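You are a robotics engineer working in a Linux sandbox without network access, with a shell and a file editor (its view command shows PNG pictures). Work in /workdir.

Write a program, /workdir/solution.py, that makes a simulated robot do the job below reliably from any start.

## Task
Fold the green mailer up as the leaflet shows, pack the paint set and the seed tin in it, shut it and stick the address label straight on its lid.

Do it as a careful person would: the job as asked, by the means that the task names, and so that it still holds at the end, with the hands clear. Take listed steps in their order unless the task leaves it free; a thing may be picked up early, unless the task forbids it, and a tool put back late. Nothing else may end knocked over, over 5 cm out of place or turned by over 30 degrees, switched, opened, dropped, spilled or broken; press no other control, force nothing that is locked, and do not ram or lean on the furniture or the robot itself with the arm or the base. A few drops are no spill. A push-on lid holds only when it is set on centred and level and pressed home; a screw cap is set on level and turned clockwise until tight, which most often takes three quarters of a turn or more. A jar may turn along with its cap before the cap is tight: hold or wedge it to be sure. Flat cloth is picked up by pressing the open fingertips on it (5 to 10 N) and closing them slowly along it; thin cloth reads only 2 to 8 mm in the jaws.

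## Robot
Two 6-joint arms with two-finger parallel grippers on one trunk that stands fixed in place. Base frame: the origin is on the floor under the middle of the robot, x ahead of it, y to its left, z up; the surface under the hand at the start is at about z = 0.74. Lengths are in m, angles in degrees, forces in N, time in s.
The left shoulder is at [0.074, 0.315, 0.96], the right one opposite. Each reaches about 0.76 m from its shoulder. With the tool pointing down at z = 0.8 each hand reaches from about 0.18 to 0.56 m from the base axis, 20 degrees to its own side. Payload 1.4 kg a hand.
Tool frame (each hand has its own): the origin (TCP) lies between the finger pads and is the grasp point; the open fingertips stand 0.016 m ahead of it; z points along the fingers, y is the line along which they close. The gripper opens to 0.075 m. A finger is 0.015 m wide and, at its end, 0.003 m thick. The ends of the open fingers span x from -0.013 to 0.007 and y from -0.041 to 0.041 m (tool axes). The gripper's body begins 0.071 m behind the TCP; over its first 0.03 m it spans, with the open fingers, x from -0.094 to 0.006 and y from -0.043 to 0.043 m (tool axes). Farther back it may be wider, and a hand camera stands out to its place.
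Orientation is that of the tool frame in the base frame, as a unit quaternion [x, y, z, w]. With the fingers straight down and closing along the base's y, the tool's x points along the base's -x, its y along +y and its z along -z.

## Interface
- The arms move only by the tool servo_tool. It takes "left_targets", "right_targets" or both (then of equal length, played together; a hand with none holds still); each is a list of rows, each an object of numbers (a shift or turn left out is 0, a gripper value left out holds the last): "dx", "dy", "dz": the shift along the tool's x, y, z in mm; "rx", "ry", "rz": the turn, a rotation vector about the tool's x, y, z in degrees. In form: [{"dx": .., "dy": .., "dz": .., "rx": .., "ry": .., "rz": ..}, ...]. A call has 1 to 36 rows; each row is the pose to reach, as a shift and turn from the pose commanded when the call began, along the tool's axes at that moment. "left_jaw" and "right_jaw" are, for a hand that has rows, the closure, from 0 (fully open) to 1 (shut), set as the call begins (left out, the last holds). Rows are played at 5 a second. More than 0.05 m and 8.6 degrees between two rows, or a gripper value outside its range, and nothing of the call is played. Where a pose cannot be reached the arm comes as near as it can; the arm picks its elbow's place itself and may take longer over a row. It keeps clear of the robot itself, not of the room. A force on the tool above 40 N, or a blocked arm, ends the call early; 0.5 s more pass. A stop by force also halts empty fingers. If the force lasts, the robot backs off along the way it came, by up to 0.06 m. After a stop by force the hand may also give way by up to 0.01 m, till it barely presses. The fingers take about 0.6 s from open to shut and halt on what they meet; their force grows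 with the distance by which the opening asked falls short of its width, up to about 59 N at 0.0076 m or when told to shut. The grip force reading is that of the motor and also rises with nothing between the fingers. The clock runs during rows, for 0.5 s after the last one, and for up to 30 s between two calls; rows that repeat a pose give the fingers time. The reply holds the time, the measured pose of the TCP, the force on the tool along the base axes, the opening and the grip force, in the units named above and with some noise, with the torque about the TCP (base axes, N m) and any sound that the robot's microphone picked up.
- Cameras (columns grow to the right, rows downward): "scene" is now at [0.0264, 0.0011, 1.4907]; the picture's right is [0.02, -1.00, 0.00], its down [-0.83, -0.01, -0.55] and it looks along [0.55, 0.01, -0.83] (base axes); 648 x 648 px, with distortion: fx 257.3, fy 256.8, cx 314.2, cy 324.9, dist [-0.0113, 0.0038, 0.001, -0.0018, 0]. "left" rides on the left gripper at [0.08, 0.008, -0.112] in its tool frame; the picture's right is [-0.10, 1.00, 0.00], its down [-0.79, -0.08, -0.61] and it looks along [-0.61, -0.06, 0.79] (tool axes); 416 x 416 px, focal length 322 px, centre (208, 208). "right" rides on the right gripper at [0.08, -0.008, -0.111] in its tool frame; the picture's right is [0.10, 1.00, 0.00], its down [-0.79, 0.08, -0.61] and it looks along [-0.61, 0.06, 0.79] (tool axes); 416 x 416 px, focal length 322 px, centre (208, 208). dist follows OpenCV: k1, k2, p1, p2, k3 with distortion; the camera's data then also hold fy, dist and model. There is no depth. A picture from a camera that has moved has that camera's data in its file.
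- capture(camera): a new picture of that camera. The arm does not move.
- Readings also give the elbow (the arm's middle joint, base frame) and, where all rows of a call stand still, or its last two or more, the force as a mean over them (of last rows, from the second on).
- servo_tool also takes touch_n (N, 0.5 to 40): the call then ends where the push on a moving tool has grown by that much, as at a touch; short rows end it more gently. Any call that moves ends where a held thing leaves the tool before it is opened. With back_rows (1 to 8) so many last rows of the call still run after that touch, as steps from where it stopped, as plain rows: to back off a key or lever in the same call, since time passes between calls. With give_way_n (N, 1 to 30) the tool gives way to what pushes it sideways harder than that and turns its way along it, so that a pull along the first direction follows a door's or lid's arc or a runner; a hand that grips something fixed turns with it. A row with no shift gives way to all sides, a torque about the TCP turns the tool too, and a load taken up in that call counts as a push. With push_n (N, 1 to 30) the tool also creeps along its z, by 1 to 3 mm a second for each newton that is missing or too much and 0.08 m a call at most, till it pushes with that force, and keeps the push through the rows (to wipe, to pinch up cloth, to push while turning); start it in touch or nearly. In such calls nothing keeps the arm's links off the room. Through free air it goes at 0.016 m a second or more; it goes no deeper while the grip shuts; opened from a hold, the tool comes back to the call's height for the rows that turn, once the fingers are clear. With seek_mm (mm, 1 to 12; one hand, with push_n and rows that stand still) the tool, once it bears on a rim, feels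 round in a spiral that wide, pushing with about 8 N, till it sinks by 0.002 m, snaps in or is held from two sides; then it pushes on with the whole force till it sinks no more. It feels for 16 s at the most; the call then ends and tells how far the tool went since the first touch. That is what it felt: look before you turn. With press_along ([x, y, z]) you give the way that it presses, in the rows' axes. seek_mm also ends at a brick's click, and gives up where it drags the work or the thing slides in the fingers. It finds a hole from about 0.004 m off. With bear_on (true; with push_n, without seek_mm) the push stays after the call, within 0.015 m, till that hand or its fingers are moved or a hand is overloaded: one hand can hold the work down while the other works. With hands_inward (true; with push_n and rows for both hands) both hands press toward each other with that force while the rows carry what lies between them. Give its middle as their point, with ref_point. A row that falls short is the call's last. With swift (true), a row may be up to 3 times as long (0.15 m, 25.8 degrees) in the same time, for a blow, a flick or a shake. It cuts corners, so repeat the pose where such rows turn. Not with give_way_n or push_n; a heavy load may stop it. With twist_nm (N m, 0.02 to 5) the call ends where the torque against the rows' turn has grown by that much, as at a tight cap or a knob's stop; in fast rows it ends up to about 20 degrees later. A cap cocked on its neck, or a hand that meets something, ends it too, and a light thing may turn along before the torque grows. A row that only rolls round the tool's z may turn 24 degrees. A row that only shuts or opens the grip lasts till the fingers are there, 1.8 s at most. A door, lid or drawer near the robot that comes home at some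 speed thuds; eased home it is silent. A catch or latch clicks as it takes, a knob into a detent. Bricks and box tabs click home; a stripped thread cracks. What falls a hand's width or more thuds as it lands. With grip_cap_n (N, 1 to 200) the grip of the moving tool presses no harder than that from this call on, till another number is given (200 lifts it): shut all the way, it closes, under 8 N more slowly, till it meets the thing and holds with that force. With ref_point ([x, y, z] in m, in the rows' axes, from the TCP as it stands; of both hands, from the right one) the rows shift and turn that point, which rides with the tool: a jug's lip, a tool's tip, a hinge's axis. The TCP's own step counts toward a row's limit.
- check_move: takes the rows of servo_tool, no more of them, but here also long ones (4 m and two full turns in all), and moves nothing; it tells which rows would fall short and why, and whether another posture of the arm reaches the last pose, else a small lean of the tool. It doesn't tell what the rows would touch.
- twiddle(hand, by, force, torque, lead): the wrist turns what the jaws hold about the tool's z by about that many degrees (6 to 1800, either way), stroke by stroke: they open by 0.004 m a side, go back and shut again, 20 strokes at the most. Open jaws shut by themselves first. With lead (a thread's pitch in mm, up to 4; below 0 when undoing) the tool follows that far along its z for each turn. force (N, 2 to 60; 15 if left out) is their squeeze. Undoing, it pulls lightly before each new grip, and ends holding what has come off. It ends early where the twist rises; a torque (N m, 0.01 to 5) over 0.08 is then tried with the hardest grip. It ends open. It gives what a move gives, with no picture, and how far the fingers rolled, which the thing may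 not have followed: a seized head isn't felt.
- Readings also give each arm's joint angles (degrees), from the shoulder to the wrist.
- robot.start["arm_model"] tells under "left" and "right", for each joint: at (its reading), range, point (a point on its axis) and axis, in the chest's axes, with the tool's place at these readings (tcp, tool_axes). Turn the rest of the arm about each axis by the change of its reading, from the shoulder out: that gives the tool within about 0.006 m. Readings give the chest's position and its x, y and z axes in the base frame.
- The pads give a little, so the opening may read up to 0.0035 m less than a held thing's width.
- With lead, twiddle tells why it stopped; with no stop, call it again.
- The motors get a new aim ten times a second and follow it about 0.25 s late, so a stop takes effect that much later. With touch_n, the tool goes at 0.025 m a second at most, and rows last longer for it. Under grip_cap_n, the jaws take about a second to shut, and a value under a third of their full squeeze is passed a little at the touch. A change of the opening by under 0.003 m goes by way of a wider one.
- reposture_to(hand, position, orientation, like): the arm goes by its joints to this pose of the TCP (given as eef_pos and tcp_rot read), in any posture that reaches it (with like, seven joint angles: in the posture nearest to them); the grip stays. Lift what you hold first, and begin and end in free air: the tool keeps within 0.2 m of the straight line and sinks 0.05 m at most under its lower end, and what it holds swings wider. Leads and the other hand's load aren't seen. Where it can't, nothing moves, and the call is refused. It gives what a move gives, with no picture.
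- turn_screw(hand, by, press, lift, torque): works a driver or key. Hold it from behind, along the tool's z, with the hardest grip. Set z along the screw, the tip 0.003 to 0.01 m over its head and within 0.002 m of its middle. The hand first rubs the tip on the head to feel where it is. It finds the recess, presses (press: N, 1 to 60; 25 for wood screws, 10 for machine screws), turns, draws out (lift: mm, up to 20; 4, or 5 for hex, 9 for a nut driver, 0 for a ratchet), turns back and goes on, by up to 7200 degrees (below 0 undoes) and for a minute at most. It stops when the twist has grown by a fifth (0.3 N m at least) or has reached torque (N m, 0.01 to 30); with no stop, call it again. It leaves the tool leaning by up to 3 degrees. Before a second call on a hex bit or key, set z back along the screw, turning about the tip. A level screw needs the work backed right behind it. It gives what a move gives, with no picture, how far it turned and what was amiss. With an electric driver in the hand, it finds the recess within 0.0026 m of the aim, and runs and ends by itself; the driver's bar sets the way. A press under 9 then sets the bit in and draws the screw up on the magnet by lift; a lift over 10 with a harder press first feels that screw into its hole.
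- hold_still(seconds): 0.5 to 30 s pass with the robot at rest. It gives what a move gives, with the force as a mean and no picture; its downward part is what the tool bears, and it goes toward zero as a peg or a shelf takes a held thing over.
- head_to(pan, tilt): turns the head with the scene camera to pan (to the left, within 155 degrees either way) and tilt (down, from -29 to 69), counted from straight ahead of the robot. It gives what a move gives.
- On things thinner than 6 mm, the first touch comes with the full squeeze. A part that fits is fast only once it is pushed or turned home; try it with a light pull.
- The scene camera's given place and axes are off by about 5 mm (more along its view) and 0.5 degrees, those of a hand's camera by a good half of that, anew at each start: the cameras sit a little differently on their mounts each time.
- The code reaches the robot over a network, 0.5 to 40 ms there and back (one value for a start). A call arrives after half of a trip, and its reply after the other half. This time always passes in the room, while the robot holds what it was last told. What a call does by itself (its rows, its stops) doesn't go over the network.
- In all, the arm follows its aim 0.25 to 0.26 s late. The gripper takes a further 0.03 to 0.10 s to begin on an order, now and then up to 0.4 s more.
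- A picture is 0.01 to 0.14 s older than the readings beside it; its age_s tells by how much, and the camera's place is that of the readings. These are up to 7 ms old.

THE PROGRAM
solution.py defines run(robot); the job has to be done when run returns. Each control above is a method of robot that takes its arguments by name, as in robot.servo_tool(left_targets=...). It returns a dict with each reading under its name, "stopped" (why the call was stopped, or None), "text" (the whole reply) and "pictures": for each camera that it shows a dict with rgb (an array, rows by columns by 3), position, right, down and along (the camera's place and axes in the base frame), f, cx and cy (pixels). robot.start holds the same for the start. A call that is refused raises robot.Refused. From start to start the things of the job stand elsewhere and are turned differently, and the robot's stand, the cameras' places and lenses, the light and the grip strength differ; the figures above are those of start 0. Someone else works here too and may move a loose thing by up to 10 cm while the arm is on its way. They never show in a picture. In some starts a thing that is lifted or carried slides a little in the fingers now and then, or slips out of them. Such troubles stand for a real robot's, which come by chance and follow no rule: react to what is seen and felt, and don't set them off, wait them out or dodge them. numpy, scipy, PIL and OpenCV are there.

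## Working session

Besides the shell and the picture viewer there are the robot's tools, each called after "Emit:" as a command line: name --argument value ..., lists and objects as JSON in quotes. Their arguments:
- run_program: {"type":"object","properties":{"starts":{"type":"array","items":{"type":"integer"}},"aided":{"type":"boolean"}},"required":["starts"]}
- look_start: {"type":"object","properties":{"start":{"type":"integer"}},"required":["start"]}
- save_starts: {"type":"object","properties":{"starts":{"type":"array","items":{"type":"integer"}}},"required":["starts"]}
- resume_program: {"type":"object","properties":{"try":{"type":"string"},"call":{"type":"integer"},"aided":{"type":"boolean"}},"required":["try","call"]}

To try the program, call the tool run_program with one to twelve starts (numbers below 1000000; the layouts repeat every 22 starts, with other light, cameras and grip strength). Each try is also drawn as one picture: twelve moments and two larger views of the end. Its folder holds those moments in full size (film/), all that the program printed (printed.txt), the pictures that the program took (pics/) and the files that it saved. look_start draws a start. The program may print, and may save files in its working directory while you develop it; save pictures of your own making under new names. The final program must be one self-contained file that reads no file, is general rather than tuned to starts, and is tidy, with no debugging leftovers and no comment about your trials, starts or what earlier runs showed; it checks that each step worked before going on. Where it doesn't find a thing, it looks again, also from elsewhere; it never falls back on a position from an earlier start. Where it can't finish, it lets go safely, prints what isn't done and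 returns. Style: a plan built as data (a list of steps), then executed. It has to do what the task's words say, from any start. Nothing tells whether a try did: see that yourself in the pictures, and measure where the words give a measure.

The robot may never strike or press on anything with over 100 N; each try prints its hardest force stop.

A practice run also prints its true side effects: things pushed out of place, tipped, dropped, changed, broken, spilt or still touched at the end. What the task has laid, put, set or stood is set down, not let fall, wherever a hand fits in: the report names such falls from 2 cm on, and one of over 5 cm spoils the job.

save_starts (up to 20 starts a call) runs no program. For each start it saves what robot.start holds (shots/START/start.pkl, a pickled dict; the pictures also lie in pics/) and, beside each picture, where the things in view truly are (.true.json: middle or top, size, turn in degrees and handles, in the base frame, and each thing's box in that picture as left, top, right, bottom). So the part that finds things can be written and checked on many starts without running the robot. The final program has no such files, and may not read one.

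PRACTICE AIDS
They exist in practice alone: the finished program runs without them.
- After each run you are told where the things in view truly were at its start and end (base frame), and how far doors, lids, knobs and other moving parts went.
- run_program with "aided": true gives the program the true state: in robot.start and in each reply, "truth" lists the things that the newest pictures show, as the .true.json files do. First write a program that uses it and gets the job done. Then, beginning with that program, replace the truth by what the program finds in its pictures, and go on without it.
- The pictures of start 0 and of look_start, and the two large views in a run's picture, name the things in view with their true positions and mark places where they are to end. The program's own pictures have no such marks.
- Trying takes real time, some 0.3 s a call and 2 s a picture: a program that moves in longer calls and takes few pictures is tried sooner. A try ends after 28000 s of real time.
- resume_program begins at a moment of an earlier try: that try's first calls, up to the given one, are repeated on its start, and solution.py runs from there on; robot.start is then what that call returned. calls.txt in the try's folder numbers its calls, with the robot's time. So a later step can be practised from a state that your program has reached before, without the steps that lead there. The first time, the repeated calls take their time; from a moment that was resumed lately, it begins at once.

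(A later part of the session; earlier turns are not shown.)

```bash
cd /workdir && cat src/f_touch.py src/g_fold.py
```

```text
# ----------------------------------------------------------------------------- planning of touches

def make_attitudes():
    """Orientations of the tool, from fingers straight down to nearly level."""
    rows = [(heading, lean, roll - heading) for lean in range(0, 90, 10)
            for heading in np.linspace(0, 360, max(1, 4 * round(8 * cos_sin(lean)[1])), endpoint=False)
            for roll in range(0, 360, 15)]
    heading, lean, roll = np.array(rows).T
    return turn('z', heading) @ turn('y', lean) @ turn('z', roll) @ DOWN


def make_hull():
    """Points along the edges of the shut fingers, from TIP."""
    z = np.arange(16, -42, -2)
    back, front, thick = (np.interp(-z, (-16, 0, 22, 48), sizes)
                          for sizes in ((-6, -19, -42, -88), (5, 5.5, 6, 6), (2.4, 4.8, 12, 24)))
    return np.vstack([np.c_[x, side * thick, z] for x in (back, front) for side in (1, -1)]) * MM - TIP


ATTITUDES, HULL = make_attitudes(), make_hull()

# The fingertips at a spot (x, y of the flat mailer, gap) behind a panel's outer face, pushing with
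# so many newtons; without a panel, at a place (x, y, z) in the mailer's frame. With `wedge`, a
# direction (x, y) in that frame, the tips must lead the fingers along it to get under an edge. With
# `point`, a direction (x, y, z), the fingers should point that way.
Touch = namedtuple('Touch', 'mailer panel spot push wedge point', defaults=[0, None, None])


def reach_for(touch, attitudes):
    """The tool's poses for a touch, its force, and how awkwardly the fingers meet the card."""
    hull = apply(attitudes, HULL)
    if touch.panel:
        frame = touch.mailer.frames()[touch.panel]
        spot = apply(inverse(PANELS[touch.panel].hinge), np.array([*touch.spot[:2], CARD / 2]) * MM)
        local = hull @ frame[:3, :3] + spot
        depth = (local[..., 2] - 3 * np.maximum(outside(touch.panel, local), 0)).max(-1).clip(0)
        tips = apply(frame, spot) - np.outer(depth + (CARD / 2 + touch.spot[2]) * MM, frame[:3, 2])
        sunk = (TABLE - tips[:, 2] - hull[..., 2].min(-1)).clip(0)
        tips[:, 2] += sunk
        force, awkward = frame[:3, 2] * touch.push, (depth / 0.03) ** 2 + (sunk / 0.02) ** 2
    else:
        tips = touch.mailer.at(*touch.spot)[:3, 3] - np.outer(hull[..., 2].min(-1), (0, 0, 1))
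        force, awkward = np.array([0, 0, -touch.push]), np.zeros(len(attitudes))
    if touch.wedge:
        ahead = np.where(hull[..., 2] > 18 * MM, hull @ (touch.mailer.pose[:3, :2] @ touch.wedge), -1).max(-1)
        awkward += lack(-ahead, 7 * MM, 18 * MM)
    if touch.point:
        awkward += 8 * (1 - attitudes[:, :3, 2] @ touch.mailer.pose[:3, :3] @ unit(touch.point))
    return shift(tips) @ attitudes @ shift(-TIP), force, awkward


def lack(value, least, plenty):
    return ((plenty - value) / (plenty - least)).clip(0) ** 2


def strain(cell, hand, poses, force, mailers, other_ways=(), opening=0, skip=()):
    """How ill each pose suits the arm: 0 with reach and room to spare, about 1 at the limit."""
    arm, other = cell.arms[hand], cell.arms[OTHER[hand]]
    q = arm.joints(poses)
    costs = lack(arm.slack(q), 2, 20)
    live = np.flatnonzero(costs < 1.3)
    q = q[live]
    led = q + arm.lead(q, force)
    sag = np.linalg.norm((arm.read_pose(led) - arm.read_pose(q))[:, :3, 3], axis=1)
    cost = np.maximum(costs[live], lack(arm.slack(led), 1, 10)) + lack(sag, 0.11, 0.03)
    cost += np.max([lack(cell.room(hand, q, opening, mailer, True, skip), 0.003, 0.018) for mailer in mailers], 0)
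    near = np.full(len(q), np.inf)
    for way in other_ways:
        there, jaws = other.joints(way.pose), {hand: opening, OTHER[hand]: way.opening}
        near = np.minimum.reduce([near, cell.apart({hand: q, OTHER[hand]: there}, jaws),
                                  cell.apart({hand: led, OTHER[hand]: there + other.lead(there, way.force)}, jaws)])
    costs[:] = 99
    costs[live] = cost + lack(near, 0.01, 0.05)
    return costs


def plan_stroke(cell, hand, touches, other_ways=()):
    """Ways through the touches on which the hand has most room and turns least, and the worst strain."""
    attitudes = turn('z', touches[0].mailer['yaw']) @ ATTITUDES
    flat = attitudes[:, :3, :3].reshape(-1, 9).astype(np.float32)
    stages, total, last = [], None, None
    for touch in touches:
        poses, force, awkward = reach_for(touch, attitudes)
        costs = strain(cell, hand, poses, force, [touch.mailer], other_ways) + awkward
        kept, came_from = np.argsort(costs)[:700], None
        if stages:
            sums = total + 0.7 * (3 - flat[kept] @ flat[last].T)
            came_from, total = sums.argmin(1), sums.min(1) + costs[kept]
        else:
            total = costs[kept]
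        stages.append((poses[kept], force, costs[kept], came_from))
        last = kept
    ways, worst, choice = [], 0, total.argmin()
    for poses, force, costs, came_from in stages[::-1]:
        ways.insert(0, Way(poses[choice], force))
        worst = max(worst, costs[choice])
        choice = None if came_from is None else came_from[choice]
    return ways, worst


def plan_hold(cell, hand, spots, force, mailers, other_ways=(), away_from=None):
    """The best way to press the mailer down at one of the spots, and its strain."""
    attitudes = turn('z', cell.mailer['yaw']) @ ATTITUDES[ATTITUDES[:, 2, 2] < -0.6]
    poses = np.vstack([reach_for(Touch(cell.mailer, None, (*spot, CARD)[:3]), attitudes)[0] for spot in spots])
    costs = strain(cell, hand, poses, force, mailers, other_ways)
    crowding = 0
    if away_from is not None:
        bodies = apply(poses, Arm.BODY[:, :3] * MM)[:, :, None, :2]
        crowding = lack(np.linalg.norm(bodies - away_from[:, :2], axis=-1).min((1, 2)), 0, 0.15)
    best = (costs + crowding).argmin()
    return Way(poses[best], force), costs[best]


def arc(start, changes, panel, spot, push=0, to_spot=None, step=12):
    """Touches that follow the mailer from a state to that with the changes."""
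    count = max(2, int(max(abs(value - start[key]) for key, value in changes.items()) / step) + 2)
    spots = np.linspace(spot, spot if to_spot is None else to_spot, count)
    return [Touch(start.changed({key: start[key] + share * (value - start[key]) for key, value in changes.items()}),
                  panel, spot, newtons)
            for share, spot, newtons in zip(np.linspace(0, 1, count), spots, np.linspace(*np.resize(push, 2), count))]


def plan_pair(cell, hand, touches, spots, held=slice(None)):
    """A stroke of the hand and a hold of the other one that keep clear of each other, and their strain."""
    mailers, force = [touch.mailer for touch in touches[held]], np.array([0, 0, -14])
    tips = np.array([reach_for(touch, DOWN[None])[0][0, :3, 3] for touch in touches])
    hold, _ = plan_hold(cell, OTHER[hand], spots[:1], force, mailers, away_from=tips)
    ways, worst = plan_stroke(cell, hand, touches, [hold])
    hold, cost = plan_hold(cell, OTHER[hand], spots, force, mailers, ways[::2] + ways[-1:])
    return ways, hold, max(worst, cost)


def plan_prise(cell, hand, panel, edge, spots):
    """A function that gives the ways on which a finger's pad bears on a flat panel's cut edge, the
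    other hand's hold against that, and the worst strain."""
    along, radius, _ = apply(inverse(PANELS[panel].hinge), np.array([*edge, 0]) * MM)
    hinge = cell.mailer.pose @ PANELS[panel].hinge @ shift(along, 0, -CARD / 2 * MM)
    hold_force = hinge[:3, :3] @ (0, 3, -14)
    hold, _ = plan_hold(cell, OTHER[hand], spots[:1], hold_force, [cell.mailer],
                        away_from=apply(hinge, [(0, 0, 0), (0, radius, 0)]))

    def way(side, tilt, angle, push=0, lift=0, beyond=0, height=0):
        attitude = turn('x', -8) @ turn('z', 90 - 90 * side) @ DOWN @ turn('y', -tilt)
        point = apply(turn('x', angle), (0, radius + beyond * MM, height * MM))
        return Way(hinge @ shift(point) @ attitude @ shift(-5 * MM, -side * 15 * MM, -16 * MM),
                   (hinge @ turn('x', angle))[:3, :3] @ (0, -push, lift))

    def samples(grip):
        return [way(*grip, 0, 0, -3, 12), way(*grip, 0, 10, -3), way(*grip, 25, 10, 2), way(*grip, 55, 4, 2)]

    worst, grip = min((max(strain(cell, hand, w.pose[None], w.force, [cell.mailer], [hold], 30)[0]
                           for w in samples((side, tilt))) + ((tilt - 10) / 60) ** 2, (side, tilt))
                      for side in (1, -1) for tilt in range(0, 41, 5))
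    hold, cost = plan_hold(cell, OTHER[hand], spots, hold_force, [cell.mailer], samples(grip))
    return partial(way, *grip), hold, max(worst, cost)


def plan_look(cell, hand, target, distance, heading, elevation=45):
    """A pose from which the hand's camera sees the target past the fingers, from about the
    direction given, and which leaves the scene camera's sight of it free."""
    arm, cameras = cell.arms[hand], ATTITUDES @ cell.mounts[hand]
    sight = cameras[:, :3, :3] @ unit((0, -0.28, 1))
    poses = shift(target - distance * sight - cameras[:, :3, 3]) @ ATTITUDES
    wanted = -apply(turn('z', heading) @ turn('y', -elevation), (1, 0, 0))
    other = Way(cell.aimed(OTHER[hand]), opening=OPEN)
    costs = strain(cell, hand, poses, NO_FORCE, [cell.mailer], [other], OPEN) + 4 * (1 - sight @ wanted)
    best = np.argsort(costs)[:150]
    centres, radii = arm.balls(arm.joints(poses[best]), OPEN)
    ray = unit(HEAD - target)
    aside = (np.linalg.norm(np.cross(centres - target, ray), axis=-1) - radii).min(-1)
    return poses[best[np.nanargmin(costs[best] + lack(aside, 0.05, 0.17))]]


def watch(cell):
    """Pictures of the mailer from the head and from both sides."""
    target = cell.mailer.at(0, 20, 40)[:3, 3]
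    for hand in sorted(HANDS, key=lambda hand: -cell.aimed(hand)[2, 3]):
        with suppress(Trouble):
            cell.travel(hand, plan_look(cell, hand, target, 0.42, -SIDE[hand] * 110))
    return [cell.look(camera) for camera in ('scene', *HANDS)]


def observe(cell, views=None, hidden=()):
    """Brings the mailer's state up to date."""
    creases = [name for name in STEP_TO if 'top' not in name and name not in cell.locked and name not in hidden]
    cell.mailer = fit_mailer(views or watch(cell), cell.mailer, creases)


def best_ways(cell, hand, options, mailers, other_ways=(), skip=()):
    """Of several lists of ways (the preferred ones first), that with the least strain, and that strain."""
    costs = np.max([strain(cell, hand, np.array([way.pose for way in ways]), ways[0].force, [mailer], other_ways,
                           ways[0].opening, skip) for ways, mailer in zip(zip(*options), mailers)], 0)
    best = (costs + np.linspace(0, 0.3, len(options))).argmin()
    return options[best], costs[best]


def plan_ridge(cell, hand, mailers, other_ways=()):
    """The best way to press on top of the hand's side of the box with the backs of the fingers."""
    s, level = SIDE[hand], -apply(ATTITUDES, unit((-1, 0, 1)))[:, 2]
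    across, _, rise = apply(ATTITUDES, unit((-1, 0, -1))).T
    options = [[Way(cell.mailer.at(s * 87, 0, 67) @ ATTITUDES[i] @ shift(19 * MM, 0, 0), np.array([0, 0, -12]))] * len(mailers)
               for i in np.argsort(-level - s * across) if level[i] > 0.82 and s * across[i] > 0.6 and rise[i] > 0.12]
    ways, cost = best_ways(cell, hand, options, mailers, other_ways, side_panels(hand))
    return ways[0], cost


# -------------------------------------------------------------------------------------- folding

def press(cell, hand, way):
    """Sets the shut fingertips down on the card and leans on them."""
    cell.travel(hand, above(way.pose, 20), 0)
    cell.move({hand: [Way(way.pose), Way(way.pose, way.force * (0, 0, 1))]}, speed=0.035)


def unpress(cell, hand, height=25):
    cell.move({hand: [cell.aimed(hand), above(cell.aimed(hand), height)]})


def stroke(cell, hand, inward, outward, spots, most=4, dwell=0, held=slice(None)):
    """One hand goes through the touches while the other holds the mailer down at one of the spots.
    The crease is given `dwell` seconds to set."""
    ways, hold, worst = plan_pair(cell, hand, inward + outward, spots, held=held)
    inward, outward = ways[:len(inward)], ways[len(inward):]
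    yield worst
    press(cell, OTHER[hand], hold)
    cell.travel(hand, inward[0].pose, 0)
    gone = cell.follow(hand, inward[1:], most)
    if dwell:
        cell.wait(dwell)
    cell.move({hand: outward if gone > len(inward) - 3 else [Way(way.pose) for way in inward[gone - 1::-1]]}, speed=0.08)
    unpress(cell, OTHER[hand])


def prise(cell, hand, panel, edge, spots, passes):
    """Creases a flat panel by the friction of a fingertip on its cut edge, in passes of (push, angle)."""
    way, hold, worst = plan_prise(cell, hand, panel, edge, spots)
    radius = way(90).pose[2, 3] - way(0).pose[2, 3]
    yield worst
    press(cell, OTHER[hand], hold)
    cell.travel(hand, way(0, 0, 0, 12, 15).pose, 30)
    for push, goal in passes:
        cell.move({hand: [way(0, 0, 0, 12, 5), way(0, 0, -3, 12), way(0, 1.5, -3)]}, speed=0.025)
        floor = cell.pose(hand)[2, 3]
        too_low = (floor - way(0).pose[2, 3]) / MM
        cell.move({hand: [way(0, push, -3), way(0, push)], OTHER[hand]: [hold, hold]})
        reached, lift = -5, 1.5
        for _ in range(16):
            before, reached = reached, np.degrees(np.arcsin(np.clip((cell.pose(hand)[2, 3] - floor - 2 * MM) / radius, 0, 1)))
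            if reached > goal or np.linalg.norm(cell.push(hand)) < 0.45 * push:
                break
            lift += np.clip(0.1 * (7 - reached + before), -0.2, 0.5)
            cell.move({hand: [way(reached + 5, push, lift, -0.6 * push, 4 + too_low)]}, speed=0.04)
        cell.wait(4)
        cell.move({hand: [Way(cell.pose(hand)), way(reached - 10, 0, 0, 18, 10), way(reached / 3, 0, 0, 18)],
                   OTHER[hand]: [Way(hold.pose, hold.force * (0, 0, 1))] * 3})
    unpress(cell, OTHER[hand])


def prise_wing(cell, hand):
    s = SIDE[hand]
    yield from prise(cell, hand, hand + ' lid wing', (s * 136, 187), [(-s * 50, 187), (-s * 20, 187)], [(9.5, 22), (4.5, 42)])


def under_wing(mailer, hand):
    """Touches that bring the fingertips under the lid's raised wing."""
    s = SIDE[hand]
    return [Touch(mailer, None, (s * 155, 187, 15)), Touch(mailer, None, (s * 150, 187, 4)),
            Touch(mailer.changed({hand + ' lid wing': 50}), None, (s * 100, 187, 3), wedge=(-s, 0))]


def crease_front(cell, hand):
    """Rears the mailer up from its front wall, which then stands high enough for a finger."""
    s, spot = SIDE[hand], (SIDE[hand] * 58, 187, 0)
    entry = under_wing(cell.mailer, hand)
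    up = arc(entry[-1].mailer.changed({'rear': 6, FRONT: 6, BACK: 4, 'lid': 2}),
             {'rear': 72, FRONT: 72, BACK: 8, 'lid': 4}, 'lid', spot, 1)
    ease = arc(up[-1].mailer, {'rear': 38, FRONT: 38, BACK: 0, 'lid': 0}, 'lid', spot)[1:]
    down = arc(ease[-1].mailer, {'rear': 8}, 'lid', spot)[1:] + [Touch(entry[-1].mailer, None, (s * 160, 187, 10))]
    ways, hold, worst = plan_pair(cell, hand, entry + up + ease + down, [(0, -73), (s * 25, -73)], held=slice(-len(down)))
    yield worst
    press(cell, OTHER[hand], hold)
    cell.travel(hand, ways[0].pose, 0)
    cell.move({hand: ways[1:-len(down)]}, speed=0.07)
    unpress(cell, OTHER[hand], 60)
    cell.move({hand: ways[-len(down):]})


def raise_back(cell, hand):
    s, spot = SIDE[hand], (SIDE[hand] * 58, 187, 0)
    entry = under_wing(cell.mailer, hand)
    up = arc(entry[-1].mailer.changed({BACK: 12, 'lid': 5}), {BACK: 100, 'lid': 7}, 'lid', spot, (1.7, 1.2))
    ease = arc(up[-1].mailer, {BACK: 42, 'lid': 0}, 'lid', spot, (1, 0), (s * 58, 187, 12))
    yield from stroke(cell, hand, entry + up, ease + [Touch(ease[-1].mailer, 'lid', (s * 150, 187, 12))],
                      [(-s * 40, -10), (-s * 20, -10), (-s * 40, -25), (-s * 20, -25)])


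def stand_front(cell, hand):
    x, mailer = SIDE[hand] * 15, cell.mailer
    up = arc(mailer, {FRONT: 146}, FRONT, (x, -110, 0), (1, 3), (x, -108, 0))
    ease = arc(up[-2].mailer, {FRONT: 80}, FRONT, (x, -108, 0), (2, 0), (x, -110, 10))
    yield from stroke(cell, hand, [Touch(mailer, FRONT, (x, -122, 10))] + up, ease, [(-x, 22), (-2 * x, 22)], 8, 30)


def stand_back(cell, hand):
    s, mailer, spot = SIDE[hand], cell.mailer, (SIDE[hand] * 45, 170, 0)
    entry = [Touch(mailer, 'lid', (s * x, 170, 14)) for x in (150, 45)]
    up = arc(mailer, {BACK: 137, 'lid': 10}, 'lid', spot, (0.3, 1.5)) + [Touch(mailer.changed({BACK: 142, 'lid': 16}), 'lid', spot, 2)]
    ease = arc(up[-2].mailer, {BACK: 78, 'lid': 2}, 'lid', spot, (1, 0), (s * 45, 170, 12))
    yield from stroke(cell, hand, entry + up, ease + [Touch(ease[-1].mailer, 'lid', (s * 150, 170, 12))],
                      [(-s * 140, 0), (-s * 125, -10), (-s * 175, 0)], dwell=30)


def fold_ear(cell, hand, wall):
    s, mailer, ear = SIDE[hand], cell.mailer, f"{hand} {wall.split()[0]} ear"
    x, y = s * 132, 72 * (1 if wall == BACK else -1)
    fold = arc(mailer, {ear: 146, wall: 86}, ear, (x, y, 0), 1.1, step=20)
    ease = arc(fold[-1].mailer, {ear: 75}, ear, (x, y, 0), 0, (x, y, 10))
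    yield from stroke(cell, hand, [Touch(mailer, ear, (s * 150, y * 1.1, 12)), Touch(mailer, ear, (x, y, 10))] + fold, ease,
                      [(-s * 30, 0), (-s * 45, 0), (-s * 30, -y / 4)], 2.5, 15)


def side_panels(hand):
    return [f'{hand} {name}' for name in ('outer wall', 'wall top', 'inner wall', 'front ear', 'back ear')]


def prise_side(cell, hand):
    s = SIDE[hand]
    yield from prise(cell, hand, hand + ' inner wall', (s * 225.6, 0), [(-s * 40, 0), (-s * 20, 0)], [(9.5, 48), (9, 42)])


def plan_drawing(cell, hand, square, other_ways):
    """The ways on which a finger on each of this side's ears draws the front and back walls upright."""
    s, mailer, ears = SIDE[hand], cell.mailer, (hand + ' front ear', hand + ' back ear')

    def way(state, lean, push):
        frames = state.frames()
        a, b = [apply(frames[ear] @ inverse(PANELS[ear].hinge), np.array([s * 128, y, CARD / 2]) * MM)
                for ear, y in zip(ears, (-110, 110))]
        return Way(shift((a + b) / 2) @ turn('z', mailer['yaw'] + 90 - 90 * s) @ turn('y', lean) @ DOWN @ shift(13 * MM, 0, -7 * MM),
                   np.array([0, 0, -push]), np.linalg.norm(a - b) / MM - 4)

    options = [[way(mailer, lean, 1.5), way(square, lean, 7)] for lean in (40, 35, 45, 30, 25, 20)]
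    return best_ways(cell, hand, options, [mailer, square], other_ways, ears)


def roll_side(cell, hand):
    """The inner finger stands the side up against the ears and rolls it over, pushing close to the
    two creases so that both bend. The outer finger comes down behind the wall."""
    s, mailer = SIDE[hand], cell.mailer
    names = outer, top, inner = [f'{hand} {name}' for name in ('outer wall', 'wall top', 'inner wall')]
    rest = np.array([mailer[name] for name in names])
    # the three creases; the fingertip's place on the inner wall and the opening (mm); outward lean; push
    stages = [(rest - (12, 0, 0), 17, 42, 48, 0), (rest, 17, 42, 48, 0.3),
              ((72, *rest[1:] + (6, 3)), 17, 42, 48, 1.2), ((91, *rest[1:] + (12, 6)), 17, 42, 44, 2.4),
              ((91, 62, 44), 17, 37, 32, 4.5), ((91, 77, 47), 17, 33, 24, 4.5), ((90, 91, 50), 18, 28, 15, 4.5),
              ((90, 93, 64), 21, 22, 8, 3), ((90, 90, 72), 26, 20, 2, 0), ((90, 90, 72), 46, 28, 2, 0)]
    states = [mailer.changed({FRONT: 90, BACK: 90, **dict(zip(names, row[0]))}) for row in stages]
    options = [[Way(shift(apply(frame, (0, place * MM, -3 * MM))) @ turn('z', mailer['yaw']) @ turn('y', s * lean)
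                    @ shift(s * opening / 2 * MM, 0, 0) @ turn('z', 90) @ DOWN @ turn('y', -tilt) @ shift(0, 0, -16 * MM),
                    frame[:3, 2] * push, opening)
                for state, (_, place, opening, lean, push) in zip(states, stages) for frame in [state.frames()[inner]]]
               for tilt in (25, 30, 35, 40, 45, 50)]
    ways, worst = best_ways(cell, hand, options, states, skip=side_panels(hand))
    loose = mailer[OTHER[hand] + ' wall top'] < 80
    if loose:
        (spread, drawn), cost = plan_drawing(cell, OTHER[hand], states[-1], ways[-3:])
        yield max(worst, cost)
        cell.travel(OTHER[hand], above(spread.pose, 15), spread.opening)
        cell.move({OTHER[hand]: [spread, Way(spread.pose, drawn.force * 0.8)]}, speed=0.025)
    else:
        hold, cost = plan_hold(cell, OTHER[hand], [(-s * 50, 0), (-s * 35, 0)], np.array([0, 0, -10]), states[-1:], ways[-3:])
        yield max(worst, cost)
        press(cell, OTHER[hand], hold)
    cell.clicks = 0
    cell.travel(hand, ways[0].pose, ways[0].opening)
    cell.follow(hand, ways[1:4], 3)
    if loose:
        cell.move({OTHER[hand]: [drawn] * 3}, jaws={OTHER[hand]: drawn.opening - 4}, grip_cap_n=8)
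    cell.follow(hand, ways[4:], 8, grip_cap_n=25)
    cell.set_jaws(hand, 0, 6, grip_cap_n=60)
    cell.wait(10)
    cell.set_jaws(hand, 30)
    unpress(cell, hand, 70)
    unpress(cell, OTHER[hand])


def raise_side(cell, hand):
    """Stands the side up against the ears, and there breaks the crease on top of the outer wall."""
    s, mailer = SIDE[hand], cell.mailer
    outer, top, inner = (f'{hand} {name}' for name in ('outer wall', 'wall top', 'inner wall'))
    lifted, spot = mailer.changed({top: 4, inner: max(mailer[inner], 28)}), (s * 178, 0, 0)
    entry = [Touch(mailer, None, (s * 243, 0, 20)), Touch(mailer, None, (s * 237, 0, 4)),
             Touch(lifted.changed({outer: 4}), None, (s * 210, 0, 5), wedge=(-s, 0))]
    backed = 97 + 0.15 * (180 - mailer[FRONT] - mailer[BACK])
    up = arc(lifted.changed({outer: 14}), {outer: 92}, inner, (s * 198, 0, 0), 1.5, spot, 20)
    over = [Touch(mailer.changed(dict(zip((outer, top, inner), angles))), inner, spot, push)
            for *angles, push in ((backed, 10, 32, 3.5), (backed, 22, 38, 5), (backed - 3, 38, 42, 5),
                                  (86, 52, 45, 5), (72, 64, 45, 5.5))]
    ease = arc(over[-1].mailer, {outer: 50, top: 38, inner: 27}, inner, spot, 0, (s * 178, 0, 18), 20)
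    yield from stroke(cell, hand, entry + up + over, ease, [(-s * 30, 0), (-s * 10, 0)], 8, 8)


def seat_side(cell, hand):
    """Presses on top of the folded side till its tabs click into their slots."""
    way, worst = plan_ridge(cell, hand, [cell.mailer])
    yield worst
    press(cell, hand, way)
    cell.wait(3)
    unpress(cell, hand)
    if cell.clicks:
        cell.locked.update(side_panels(hand))
        cell.mailer.update(zip(side_panels(hand), (90, 84, 96, 90, 90)))
```

```bash
cd /workdir && cat src/g_slide.py src/h_pack.py src/i_shut.py
```

```text
# -------------------------------------------------------------------------------------- sliding

PLACES = {'x': np.arange(250, 631, 10), 'y': np.arange(-240, 301, 10), 'yaw': np.arange(-180, 180, 5)}
SLIDING_SPOTS = MM * np.array([(s * x, y, CARD) for s in (1, -1) for x, y in (
    (125, 20), (125, -20), (190, 0), (50, 0), (50, -88), (50, 88), (45, 150), (45, 200), (35, 255))])


def clearances(cell):
    """For all PLACES of the mailer: how far it stays from other things, and its weight from the table's edge."""
    points = placed(cell.mailer.stack(), RIM_PANEL, RIM_POINT)[::3]
    points = apply(turn('z', PLACES['yaw']) @ inverse(cell.mailer.pose), points)[..., :2] / MM
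    steps = np.arange(-600, 1000, 5)
    floor = np.stack(np.meshgrid(steps * MM, steps * MM, TABLE + 5 * MM, indexing='ij'), -1)[:, :, 0]
    free = np.min([block.distance(floor) for block in cell.blocks.values()], 0)
    rows, columns = [((PLACES[key] - steps[0]) // 5) for key in 'xy']
    room = np.stack([np.min([free[np.ix_(rows + i, columns + j)] for i, j in np.round(turned / 5).astype(int)], 0)
                     for turned in points], -1)
    return room, np.broadcast_to((PLACES['x'][:, None, None] + points[..., 0].mean(1)) * MM - cell.table_edge, room.shape)


def find_path(cell, goal):
    """States of the mailer on the roomiest way over the table to the goal."""
    def index(mailer):
        return np.array([np.abs(wrap(values - mailer[key], 360 if key == 'yaw' else 1e4)).argmin() for key, values in PLACES.items()])

    room, footing = clearances(cell)
    toll = 3 * lack(room, 0.01, 0.035) + 30 * lack(room, -0.003, 0.008) + 10 * lack(footing, 0.04, 0.08)
    toll[[0, -1]] = toll[:, [0, -1]] = 1e6
    moves = np.indices((3, 3, 3)).reshape(3, -1).T - 1
    lengths = np.linalg.norm(moves * (1, 1, 1.5), axis=1)
    to_go, last = np.full(toll.shape, 1e12), None
    to_go[tuple(index(goal))] = 0
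    while not np.array_equal(to_go, last):
        last, to_go = to_go, np.minimum(to_go, grey_erosion(to_go, structure=-lengths.reshape(3, 3, 3), mode='wrap') + toll)
    trail = [index(cell.mailer)]
    while to_go[tuple(trail[-1] % toll.shape)] > 0:
        trail.append(trail[-1] + moves[(to_go[tuple(((trail[-1] + moves) % toll.shape).T)] + np.where(lengths, lengths, np.inf)).argmin()])
    path = np.array([[values[0] + i * (values[1] - values[0]) for i, values in zip(place, PLACES.values())] for place in trail], float)
    ends = [(mailer['x'], mailer['y'], near[2] + wrap(mailer['yaw'] - near[2])) for mailer, near in ((cell.mailer, path[0]), (goal, path[-1]))]
    path = uniform_filter1d(np.vstack([[ends[0]] * 3, path[1:-1], [ends[1]] * 3]), 5, axis=0, mode='nearest')
    return [cell.mailer.changed(dict(zip(PLACES, place))) for place in path]


def plan_sliding(cell, path):
    """For each hand, the poses in which its fingertips take the mailer farthest along the path."""
    mailer, options = cell.mailer, {}
    if mailer['lid'] > 80:
        spots = np.array([(55, 10, 64), (-55, 10, 64)]) * MM
    else:
        spots = [*SLIDING_SPOTS[mailer.distance(apply(mailer.pose, SLIDING_SPOTS)) < 3 * MM],
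                 *[thing.top for thing in cell.packed.values()]]
    for hand, arm in cell.arms.items():
        options[hand] = []
        for spot in spots:
            tips = np.array([apply(state.pose, spot) for state in path])
            x, y, _ = (tips - arm.foot[:3, 3]).T
            for tilt in (20, 10, 30, 40, 50):
                poses = shift(tips) @ turn('z', np.degrees(np.arctan2(y, x))) @ DOWN @ turn('y', -tilt) @ shift(0, 0, -16 * MM)
                along = np.array([strain(cell, hand, pose[None], -5 * UP, [state])[0] for pose, state in zip(poses, path)])
                count = np.cumprod((along < 1.2) & (tips[:, 0] > cell.table_edge + 0.02)).sum()
                if count > 1:
                    options[hand].append((poses[:count], spot, along[:count].max()))
    pairs = [(min(len(a), len(b)) * min(np.linalg.norm(a_spot - b_spot) / 0.2, 1) - a_cost - b_cost, a, b)
             for a, a_spot, a_cost in options['left'] for b, b_spot, b_cost in options['right']
             if np.linalg.norm(a_spot - b_spot) > 0.09]
    best = {hand: [] for hand in HANDS}
    for worth, *poses in sorted(pairs, key=lambda pair: -pair[0])[:200]:
        count = min(map(len, poses))
        if len(best['left']) > max(worth, 1):
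            break
        count = np.cumprod(cell.apart({hand: cell.arms[hand].joints(p[:count]) for hand, p in zip(HANDS, poses)},
                                      dict.fromkeys(HANDS, 0)) > 0.025).sum()
        if count > len(best['left']):
            best = {hand: p[:count] for hand, p in zip(HANDS, poses)}
    if len(best['left']) < 2:
        raise Trouble('the hands find no place from which to slide the mailer')
    return best


def slide(cell, goal):
    """Slides the mailer over the table to the goal, stroke by stroke, under a fingertip of each hand."""
    for _ in range(10):
        if np.hypot(goal['x'] - cell.mailer['x'], goal['y'] - cell.mailer['y']) < 10 and abs(wrap(goal['yaw'] - cell.mailer['yaw'])) < 4:
            return
        path = find_path(cell, goal)
        poses, ways = plan_sliding(cell, path), {}
        for hand in HANDS:
            pulls = 2.8 * unit(np.gradient(apply(poses[hand], TIP), axis=0))
            ways[hand] = [Way(poses[hand][0]), Way(poses[hand][0], -5 * UP), *map(Way, poses[hand], pulls - 5 * UP)]
            cell.travel(hand, above(poses[hand][0], 20), 0)
        cell.move(ways, speed=0.06)
        cell.move({hand: [cell.pose(hand), above(cell.pose(hand), 30)] for hand in HANDS})
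        cell.mailer = path[len(poses['left']) - 1]
        observe(cell)
    raise Trouble('the mailer does not follow the fingers')


# -------------------------------------------------------------------------------------- packing

BERTH = {PAINTS: -42, TIN: 36}           # along the mailer's x


def in_box(cell, point):
    return np.all(np.abs(apply(inverse(cell.mailer.pose), point)[:2]) < (0.085, 0.055))


def look_for(cell, hand, target, find):
    """Looks at the target with the hand's camera, from one side after another, till `find` gives something."""
    for distance, heading, elevation in ((0.27, 180, 70), (0.36, 180, 60), (0.36, 110, 55), (0.36, -110, 55)):
        with suppress(Trouble):
            cell.travel(hand, plan_look(cell, hand, target, distance, heading, elevation), OPEN)
            if found := find(cell.look(hand)):
                return found
    return None


def find_gift(cell, name, near, view):
    """The thing, lying near a point on the floor of the box, the board or the table; or None."""
    def top(point):
        on_board = cell.blocks[BOARD].distance(np.r_[point[:2], TABLE + MM]) <= 0
        return np.r_[point[:2], TABLE + SIZES[name][2] + (CARD * MM if in_box(cell, point) else SIZES[BOARD][2] * on_board)]

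    thing = find_thing(view, name, top(near), 0.15)
    return thing and find_thing(view, name, top(thing.top), 0.03)


def locate(cell, hand, name):
    """Looks for the thing where it should be, then on the board, in the box and on the way between them."""
    yield 0
    board, box = cell.blocks[BOARD].top, cell.mailer.pose[:3, 3]
    for near in (cell.last_seen.pop(name, cell.blocks.get(name, cell.blocks[BOARD]).top), (board + box) / 2, box, board):
        if thing := look_for(cell, hand, near, partial(find_gift, cell, name, near)):
            cell.blocks[name] = thing
            cell.found.add(name)
            if in_box(cell, thing.top):
                cell.packed[name] = Block(inverse(cell.mailer.pose) @ cell.blocks.pop(name).pose, thing.size)
            return
    look_round(cell, bool)
    raise Trouble(f'the {name} is not in sight')


def confirm(cell, hand, name):
    """A last look, from the hand that is about to take the thing, in case someone has moved it."""
    cell.found.discard(name)
    view, known = cell.look(hand), cell.blocks[name]
    thing = find_thing(view, name, known.top, 0.02)
    if not thing or np.linalg.norm(thing.top - known.top) > 7 * MM:
        raise Trouble(f'the {name} has been moved')


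def grasp(middle, tilt, lean=0):
    """The tool's pose with its pads on both sides of a thing, leaning back along the thing's x."""
    return middle @ shift(0, 0, 2.5 * MM) @ turn('x', lean) @ DOWN @ turn('y', -tilt) @ shift(MM, 0, -9 * MM)


def plan_picking(cell, hand, name, pose, tilts=(35, 45, 55)):
    """The way to take hold of the thing at this pose, and its strain."""
    picks = [[Way(above(grasp(pose @ turn('z', yaw), tilt, lean), abs(lean) / 3), opening=OPEN)] for lean in (0, 5, -5, 10, -10)
             for yaw in ((0, 180) if name == PAINTS else range(0, 360, 15)) for tilt in tilts]
    (pick,), cost = best_ways(cell, hand, picks, [cell.mailer], skip=(name, BOARD))
    return pick, cost


def plan_packing(cell, hand, name):
    """The ways to take hold of the thing and to set it down in the box, and the worst strain."""
    mailer, (_, width, height), plans = cell.mailer, SIZES[name] / MM, []
    for tilt in range(25, 56, 5):
        drops = [[Way(above(grasp(mailer.at(BERTH[name], y, CARD + height / 2) @ turn('z', 90 + yaw), tilt), z), opening=width + 10)
                  for z in (85, 40, 0)] for yaw in (0, -10, 10) for y in ((3, 5) if name == PAINTS else (4, 12, 20))]
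        pick, pick_cost = plan_picking(cell, hand, name, cell.blocks[name].pose, [tilt])
        drop, drop_cost = best_ways(cell, hand, drops, [mailer] * 3, skip=(name,))
        plans.append((pick, drop, max(pick_cost, drop_cost)))
    return min(plans, key=lambda plan: plan[2] + 2 * abs(plan[0].pose[2, 1]))


def within_reach(cell, hand, name):
    return name in cell.packed or name in cell.found and plan_picking(cell, hand, name, cell.blocks[name].pose)[1] < 1.5


def draw_nearer(cell, hand, name):
    """With both fingertips on its top, draws the thing to where the hand can take it, and turns it."""
    block, (length, _, height) = cell.blocks[name], SIZES[name]
    inward = unit((cell.arms[hand].foot[:3, 3] - block.top) * (1, 1, 0))
    goals = [shift(apply(turn('z', veer), inward) * far * MM) @ block.pose @ turn('z', yaw)
             for far in (50, 80, 110) for veer in (0, 25, -25) for yaw in (0, 20, -20, 40, -40)]
    plans = []
    for goal in goals:
        options = [[Way(pose @ shift(0, 0, height / 2) @ turn('z', yaw) @ DOWN @ turn('y', -tilt) @ shift(-3 * MM, 0, -16 * MM),
                        -3 * UP, 0.6 * length / MM) for pose in (block.pose, goal)]
                   for tilt in range(20, 71, 10) for yaw in ((90, -90) if name == PAINTS else range(0, 360, 30))]
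        ways, cost = best_ways(cell, hand, options, [cell.mailer] * 2, skip=(name, BOARD))
        ends = apply(goal, np.outer((-0.35, 0, 0.35), (length, 0, 0)))
        room = min(cell.mailer.distance(ends).min(), *[other.distance(ends).min() for key, other in cell.blocks.items() if key not in (name, BOARD)])
        off_board = cell.blocks[BOARD].distance(np.r_[goal[:2, 3], TABLE + 4 * MM]) > -3 * MM
        plans.append((max(cost, plan_picking(cell, hand, name, goal)[1]) + lack(room, 0.02, 0.03) + off_board, ways, goal))
    worst, (first, last), goal = min(plans, key=lambda plan: plan[0])
    yield worst
    cell.travel(hand, above(first.pose, 60), first.opening)
    confirm(cell, hand, name)
    cell.move({hand: [first.pose, first, Way(last.pose, last.force + 1.5 * inward)]}, speed=0.04)
    cell.move({hand: [cell.pose(hand), above(cell.pose(hand), 30)]})
    cell.blocks[name] = Block(goal, block.size)
    perform(locate(cell, hand, name))


def pack(cell, hand, name):
    block, other = cell.blocks[name], OTHER[hand]
    pick, (over, _, drop), worst = plan_packing(cell, hand, name)
    yield worst
    cell.travel(other, plan_look(cell, other, apply(over.pose, TIP), 0.33, -SIDE[other] * 100, 50), OPEN)
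    cell.travel(hand, above(pick.pose, 60), OPEN)
    confirm(cell, hand, name)
    cell.move({hand: [pick] * 2})
    cell.set_jaws(hand, 0, 8, grip_cap_n=25)
    length, width, _ = block.size / MM
    if abs(cell.grip(hand) - width + 1) > 6:
        cell.set_jaws(hand, OPEN)
        raise Trouble(f'the fingers have missed the {name}')
    held = inverse(pick.pose) @ cell.blocks.pop(name).pose
    cell.taken_from[hand] = pick
    cell.arms[hand].load = [(*apply(held, (x * MM, 0, 0)) / MM, width / 2 + 3) for x in np.linspace(-0.6, 0.6, 5) * (length - width)]
    try:
        cell.move({hand: [above(pick.pose, 30)]})
        cell.travel(hand, over.pose)
        if cell.grip(hand) < width - 12:
            raise Trouble(f'the {name} has slipped out of the fingers')
        expected = Block(cell.pose(hand) @ held, block.size).top
        seen = find_thing(cell.look(other), name, expected, 0.03)
        along = unit(drop.pose[:3, 2] * (1, 1, 0))
        down = shift(along * ((expected - seen.top) @ along if seen else 0)) @ drop.pose
        for height in (85, 50, 8):
            cell.move({hand: [above(down, height)] * 2})
            if cell.pose(hand)[2, 3] > cell.aimed(hand)[2, 3] + 9 * MM:
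                raise Trouble(f'the {name} does not go down into the box')
        cell.move({hand: [Way(down, -1.5 * UP)] * 2}, speed=0.02)
    finally:
        cell.last_seen[name] = Block(cell.pose(hand) @ held, block.size).top
    cell.release(hand, drop.opening)
    cell.move({hand: [down, above(down, 20) @ shift(0, 0, -5 * MM), above(drop.pose, 85)]})
    perform(locate(cell, hand, name))


# ------------------------------------------------------------------------------------- shutting

def fold_wing(cell, hand):
    """At first the fingers bear on the wing's edge, which bends the lid least."""
    s, mailer, wing = SIDE[hand], cell.mailer, hand + ' lid wing'
    x, y, hooked = s * 121, 176, (-s, 1, -0.6)
    entry = [Touch(mailer, wing, spot, point=hooked) for spot in ((s * 150, y, 22), (x, y, 10), (x, y, 0))]
    fold = [Touch(mailer.changed({wing: angle, 'lid': mailer['lid'] + 12 * cos_sin(angle)[0]}), wing, (x, y, 0), 2,
                  point=hooked if angle < 60 else None) for angle in np.linspace(mailer[wing] + 14, 146, 11)]
    ease = arc(fold[-1].mailer, {wing: 75, 'lid': mailer['lid']}, wing, (x, y, 0), 0, (x, y, 10))
    yield from stroke(cell, hand, entry + fold, ease, [(-5, 0), (-5, -10), (-5, 10)], 4.5, 20, slice(-len(ease), None))


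def fold_flap(cell, hand):
    """Pinches the tuck flap and turns it about its crease, while the lid stays upright."""
    s, mailer = SIDE[hand], cell.mailer
    stages = [(mailer, 45), (mailer, 0)] + [(mailer.changed({FLAP: angle, 'lid': 0}), back) for angle, back in zip(
        (*np.linspace(mailer[FLAP] + 15, 176 - mailer[BACK], 7), 72, 58, 58), (0,) * 9 + (45,))]
    states = [state for state, _ in stages]
    frames = [state.frames()[FLAP] for state in states]
    options = [[Way(frame @ shift(s * x * MM, 42 * MM, 0) @ turn('z', -s * slant) @ turn('x', 90) @ turn('z', roll)
                    @ shift(0, 0, -back * MM)) for frame, (_, back) in zip(frames, stages)]
               for slant in range(40, 71, 10) for x in (60, 50) for roll in (0, 180)]
    hold, cost = plan_ridge(cell, OTHER[hand], states[::8])
    ways, worst = best_ways(cell, hand, options, states, [hold], [FLAP])
    yield max(worst, cost)
    press(cell, OTHER[hand], hold)
    cell.travel(hand, ways[0].pose, 30)
    cell.move({hand: [ways[1]] * 2})
    cell.set_jaws(hand, 0, 6, grip_cap_n=60)
    cell.move({hand: ways[2:-3]})
    cell.wait(20)
    cell.move({hand: ways[-3:-1]})
    cell.set_jaws(hand, 20)
    cell.move({hand: ways[-1:]})
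    unpress(cell, OTHER[hand])


def lower_lid(cell, hand):
    """With the fingertips astride the flap's crease, presses the lid down so that its wings go in."""
    s, mailer = SIDE[hand], cell.mailer
    states = [mailer.changed({'lid': angle}) for angle in np.linspace(mailer['lid'], 80, 9)]
    crests = [apply(state.frames()[FLAP], (s * 15 * MM, 0, 0)) for state in states]
    options = [[Way(shift(crest) @ turn('z', mailer['yaw']) @ turn('y', s * lean) @ turn('z', roll) @ DOWN @ shift(0, 0, -15 * MM),
                    np.array([0, 0, -np.interp(state['lid'], (10, 30, 80), (5, 3.5, 1.8))]), 20)
                for state, crest in zip(states, crests)] for lean in (10, 20, 0, 30, 40) for roll in (0, 180)]
    ways, worst = best_ways(cell, hand, options, states)
    yield worst
    cell.travel(hand, above(ways[0].pose, 25), 20)
    cell.follow(hand, ways, 6, speed=0.035)
    cell.wait(20)
    cell.move({hand: [Way(way.pose) for way in ways[:3:-1]] + [above(ways[4].pose, 25)]})


def tuck_flap(cell, hand):
    """Pushes the flap in behind the front wall, while the other hand backs the lid's crease. The
    fingertip's friction first holds the lid up and then draws it down."""
    s, mailer, other = SIDE[hand], cell.mailer, OTHER[hand]
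    # lid, flap, push, drag towards the flap's edge, gap
    stages = [(mailer['lid'], mailer[FLAP], 0, 0, 15), (mailer['lid'], mailer[FLAP] + 4, 0.8, -0.4, 0),
              (49, max(68, mailer[FLAP] + 8), 1.8, -1.1, 0), (48, 80, 2.8, -1.5, 0), (48, 92, 3.3, -1.1, 0),
              (49, 101, 3.3, -0.6, 0), (52, 107, 3.3, -0.2, 0), (57, 107, 3.3, 0.1, 0), (62, 106, 3.3, 0.4, 0),
              (66, 104, 3.2, 0.7, 0), (70, 101, 2.8, 1.2, 0), (70, 96, 0, 0.3, 0), (68, 96, 0, 0, 25)]
    touches = [Touch(mailer.changed({'lid': lid, FLAP: flap}), FLAP, (s * 4, 270, gap), push) for lid, flap, push, _, gap in stages]
    stops, cost = plan_stroke(cell, other, [Touch(mailer, BACK, (s * 10, 104, gap), 2, point=(s * 0.7, 0.15, -1)) for gap in (15, 0)])
    ways, worst = plan_stroke(cell, hand, touches, stops)
    yield max(worst, cost)
    cell.travel(other, stops[0].pose, 0)
    cell.travel(hand, ways[0].pose, 0)
    back = mailer.pose[:3, 1]
    for way, touch, (*_, drag, _) in zip(ways, touches, stages):
        force = way.force + touch.mailer.frames()[FLAP][:3, 1] * drag
        given = np.clip((cell.pose(other) - cell.aimed(other))[:3, 3] @ back, 0, 0.01)
        cell.move({hand: [Way(shift(given * back) @ way.pose, force)], other: [Way(stops[1].pose, -0.9 * back * (force @ back))]})
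    unpress(cell, other, 60)


def press_lid(cell, hand):
    mailer, spot = cell.mailer, (SIDE[hand] * 10, 215, 0)
    down = arc(mailer, {'lid': 182 - mailer[BACK], FLAP: 88}, 'lid', spot, (2, 4), step=6)
    ways, worst = plan_stroke(cell, hand, [Touch(mailer, 'lid', (*spot[:2], 15))] + down)
    yield worst
    cell.travel(hand, ways[0].pose, 0)
    cell.follow(hand, ways[1:], 8, speed=0.03)
    cell.wait(30)
    unpress(cell, hand, 50)
```

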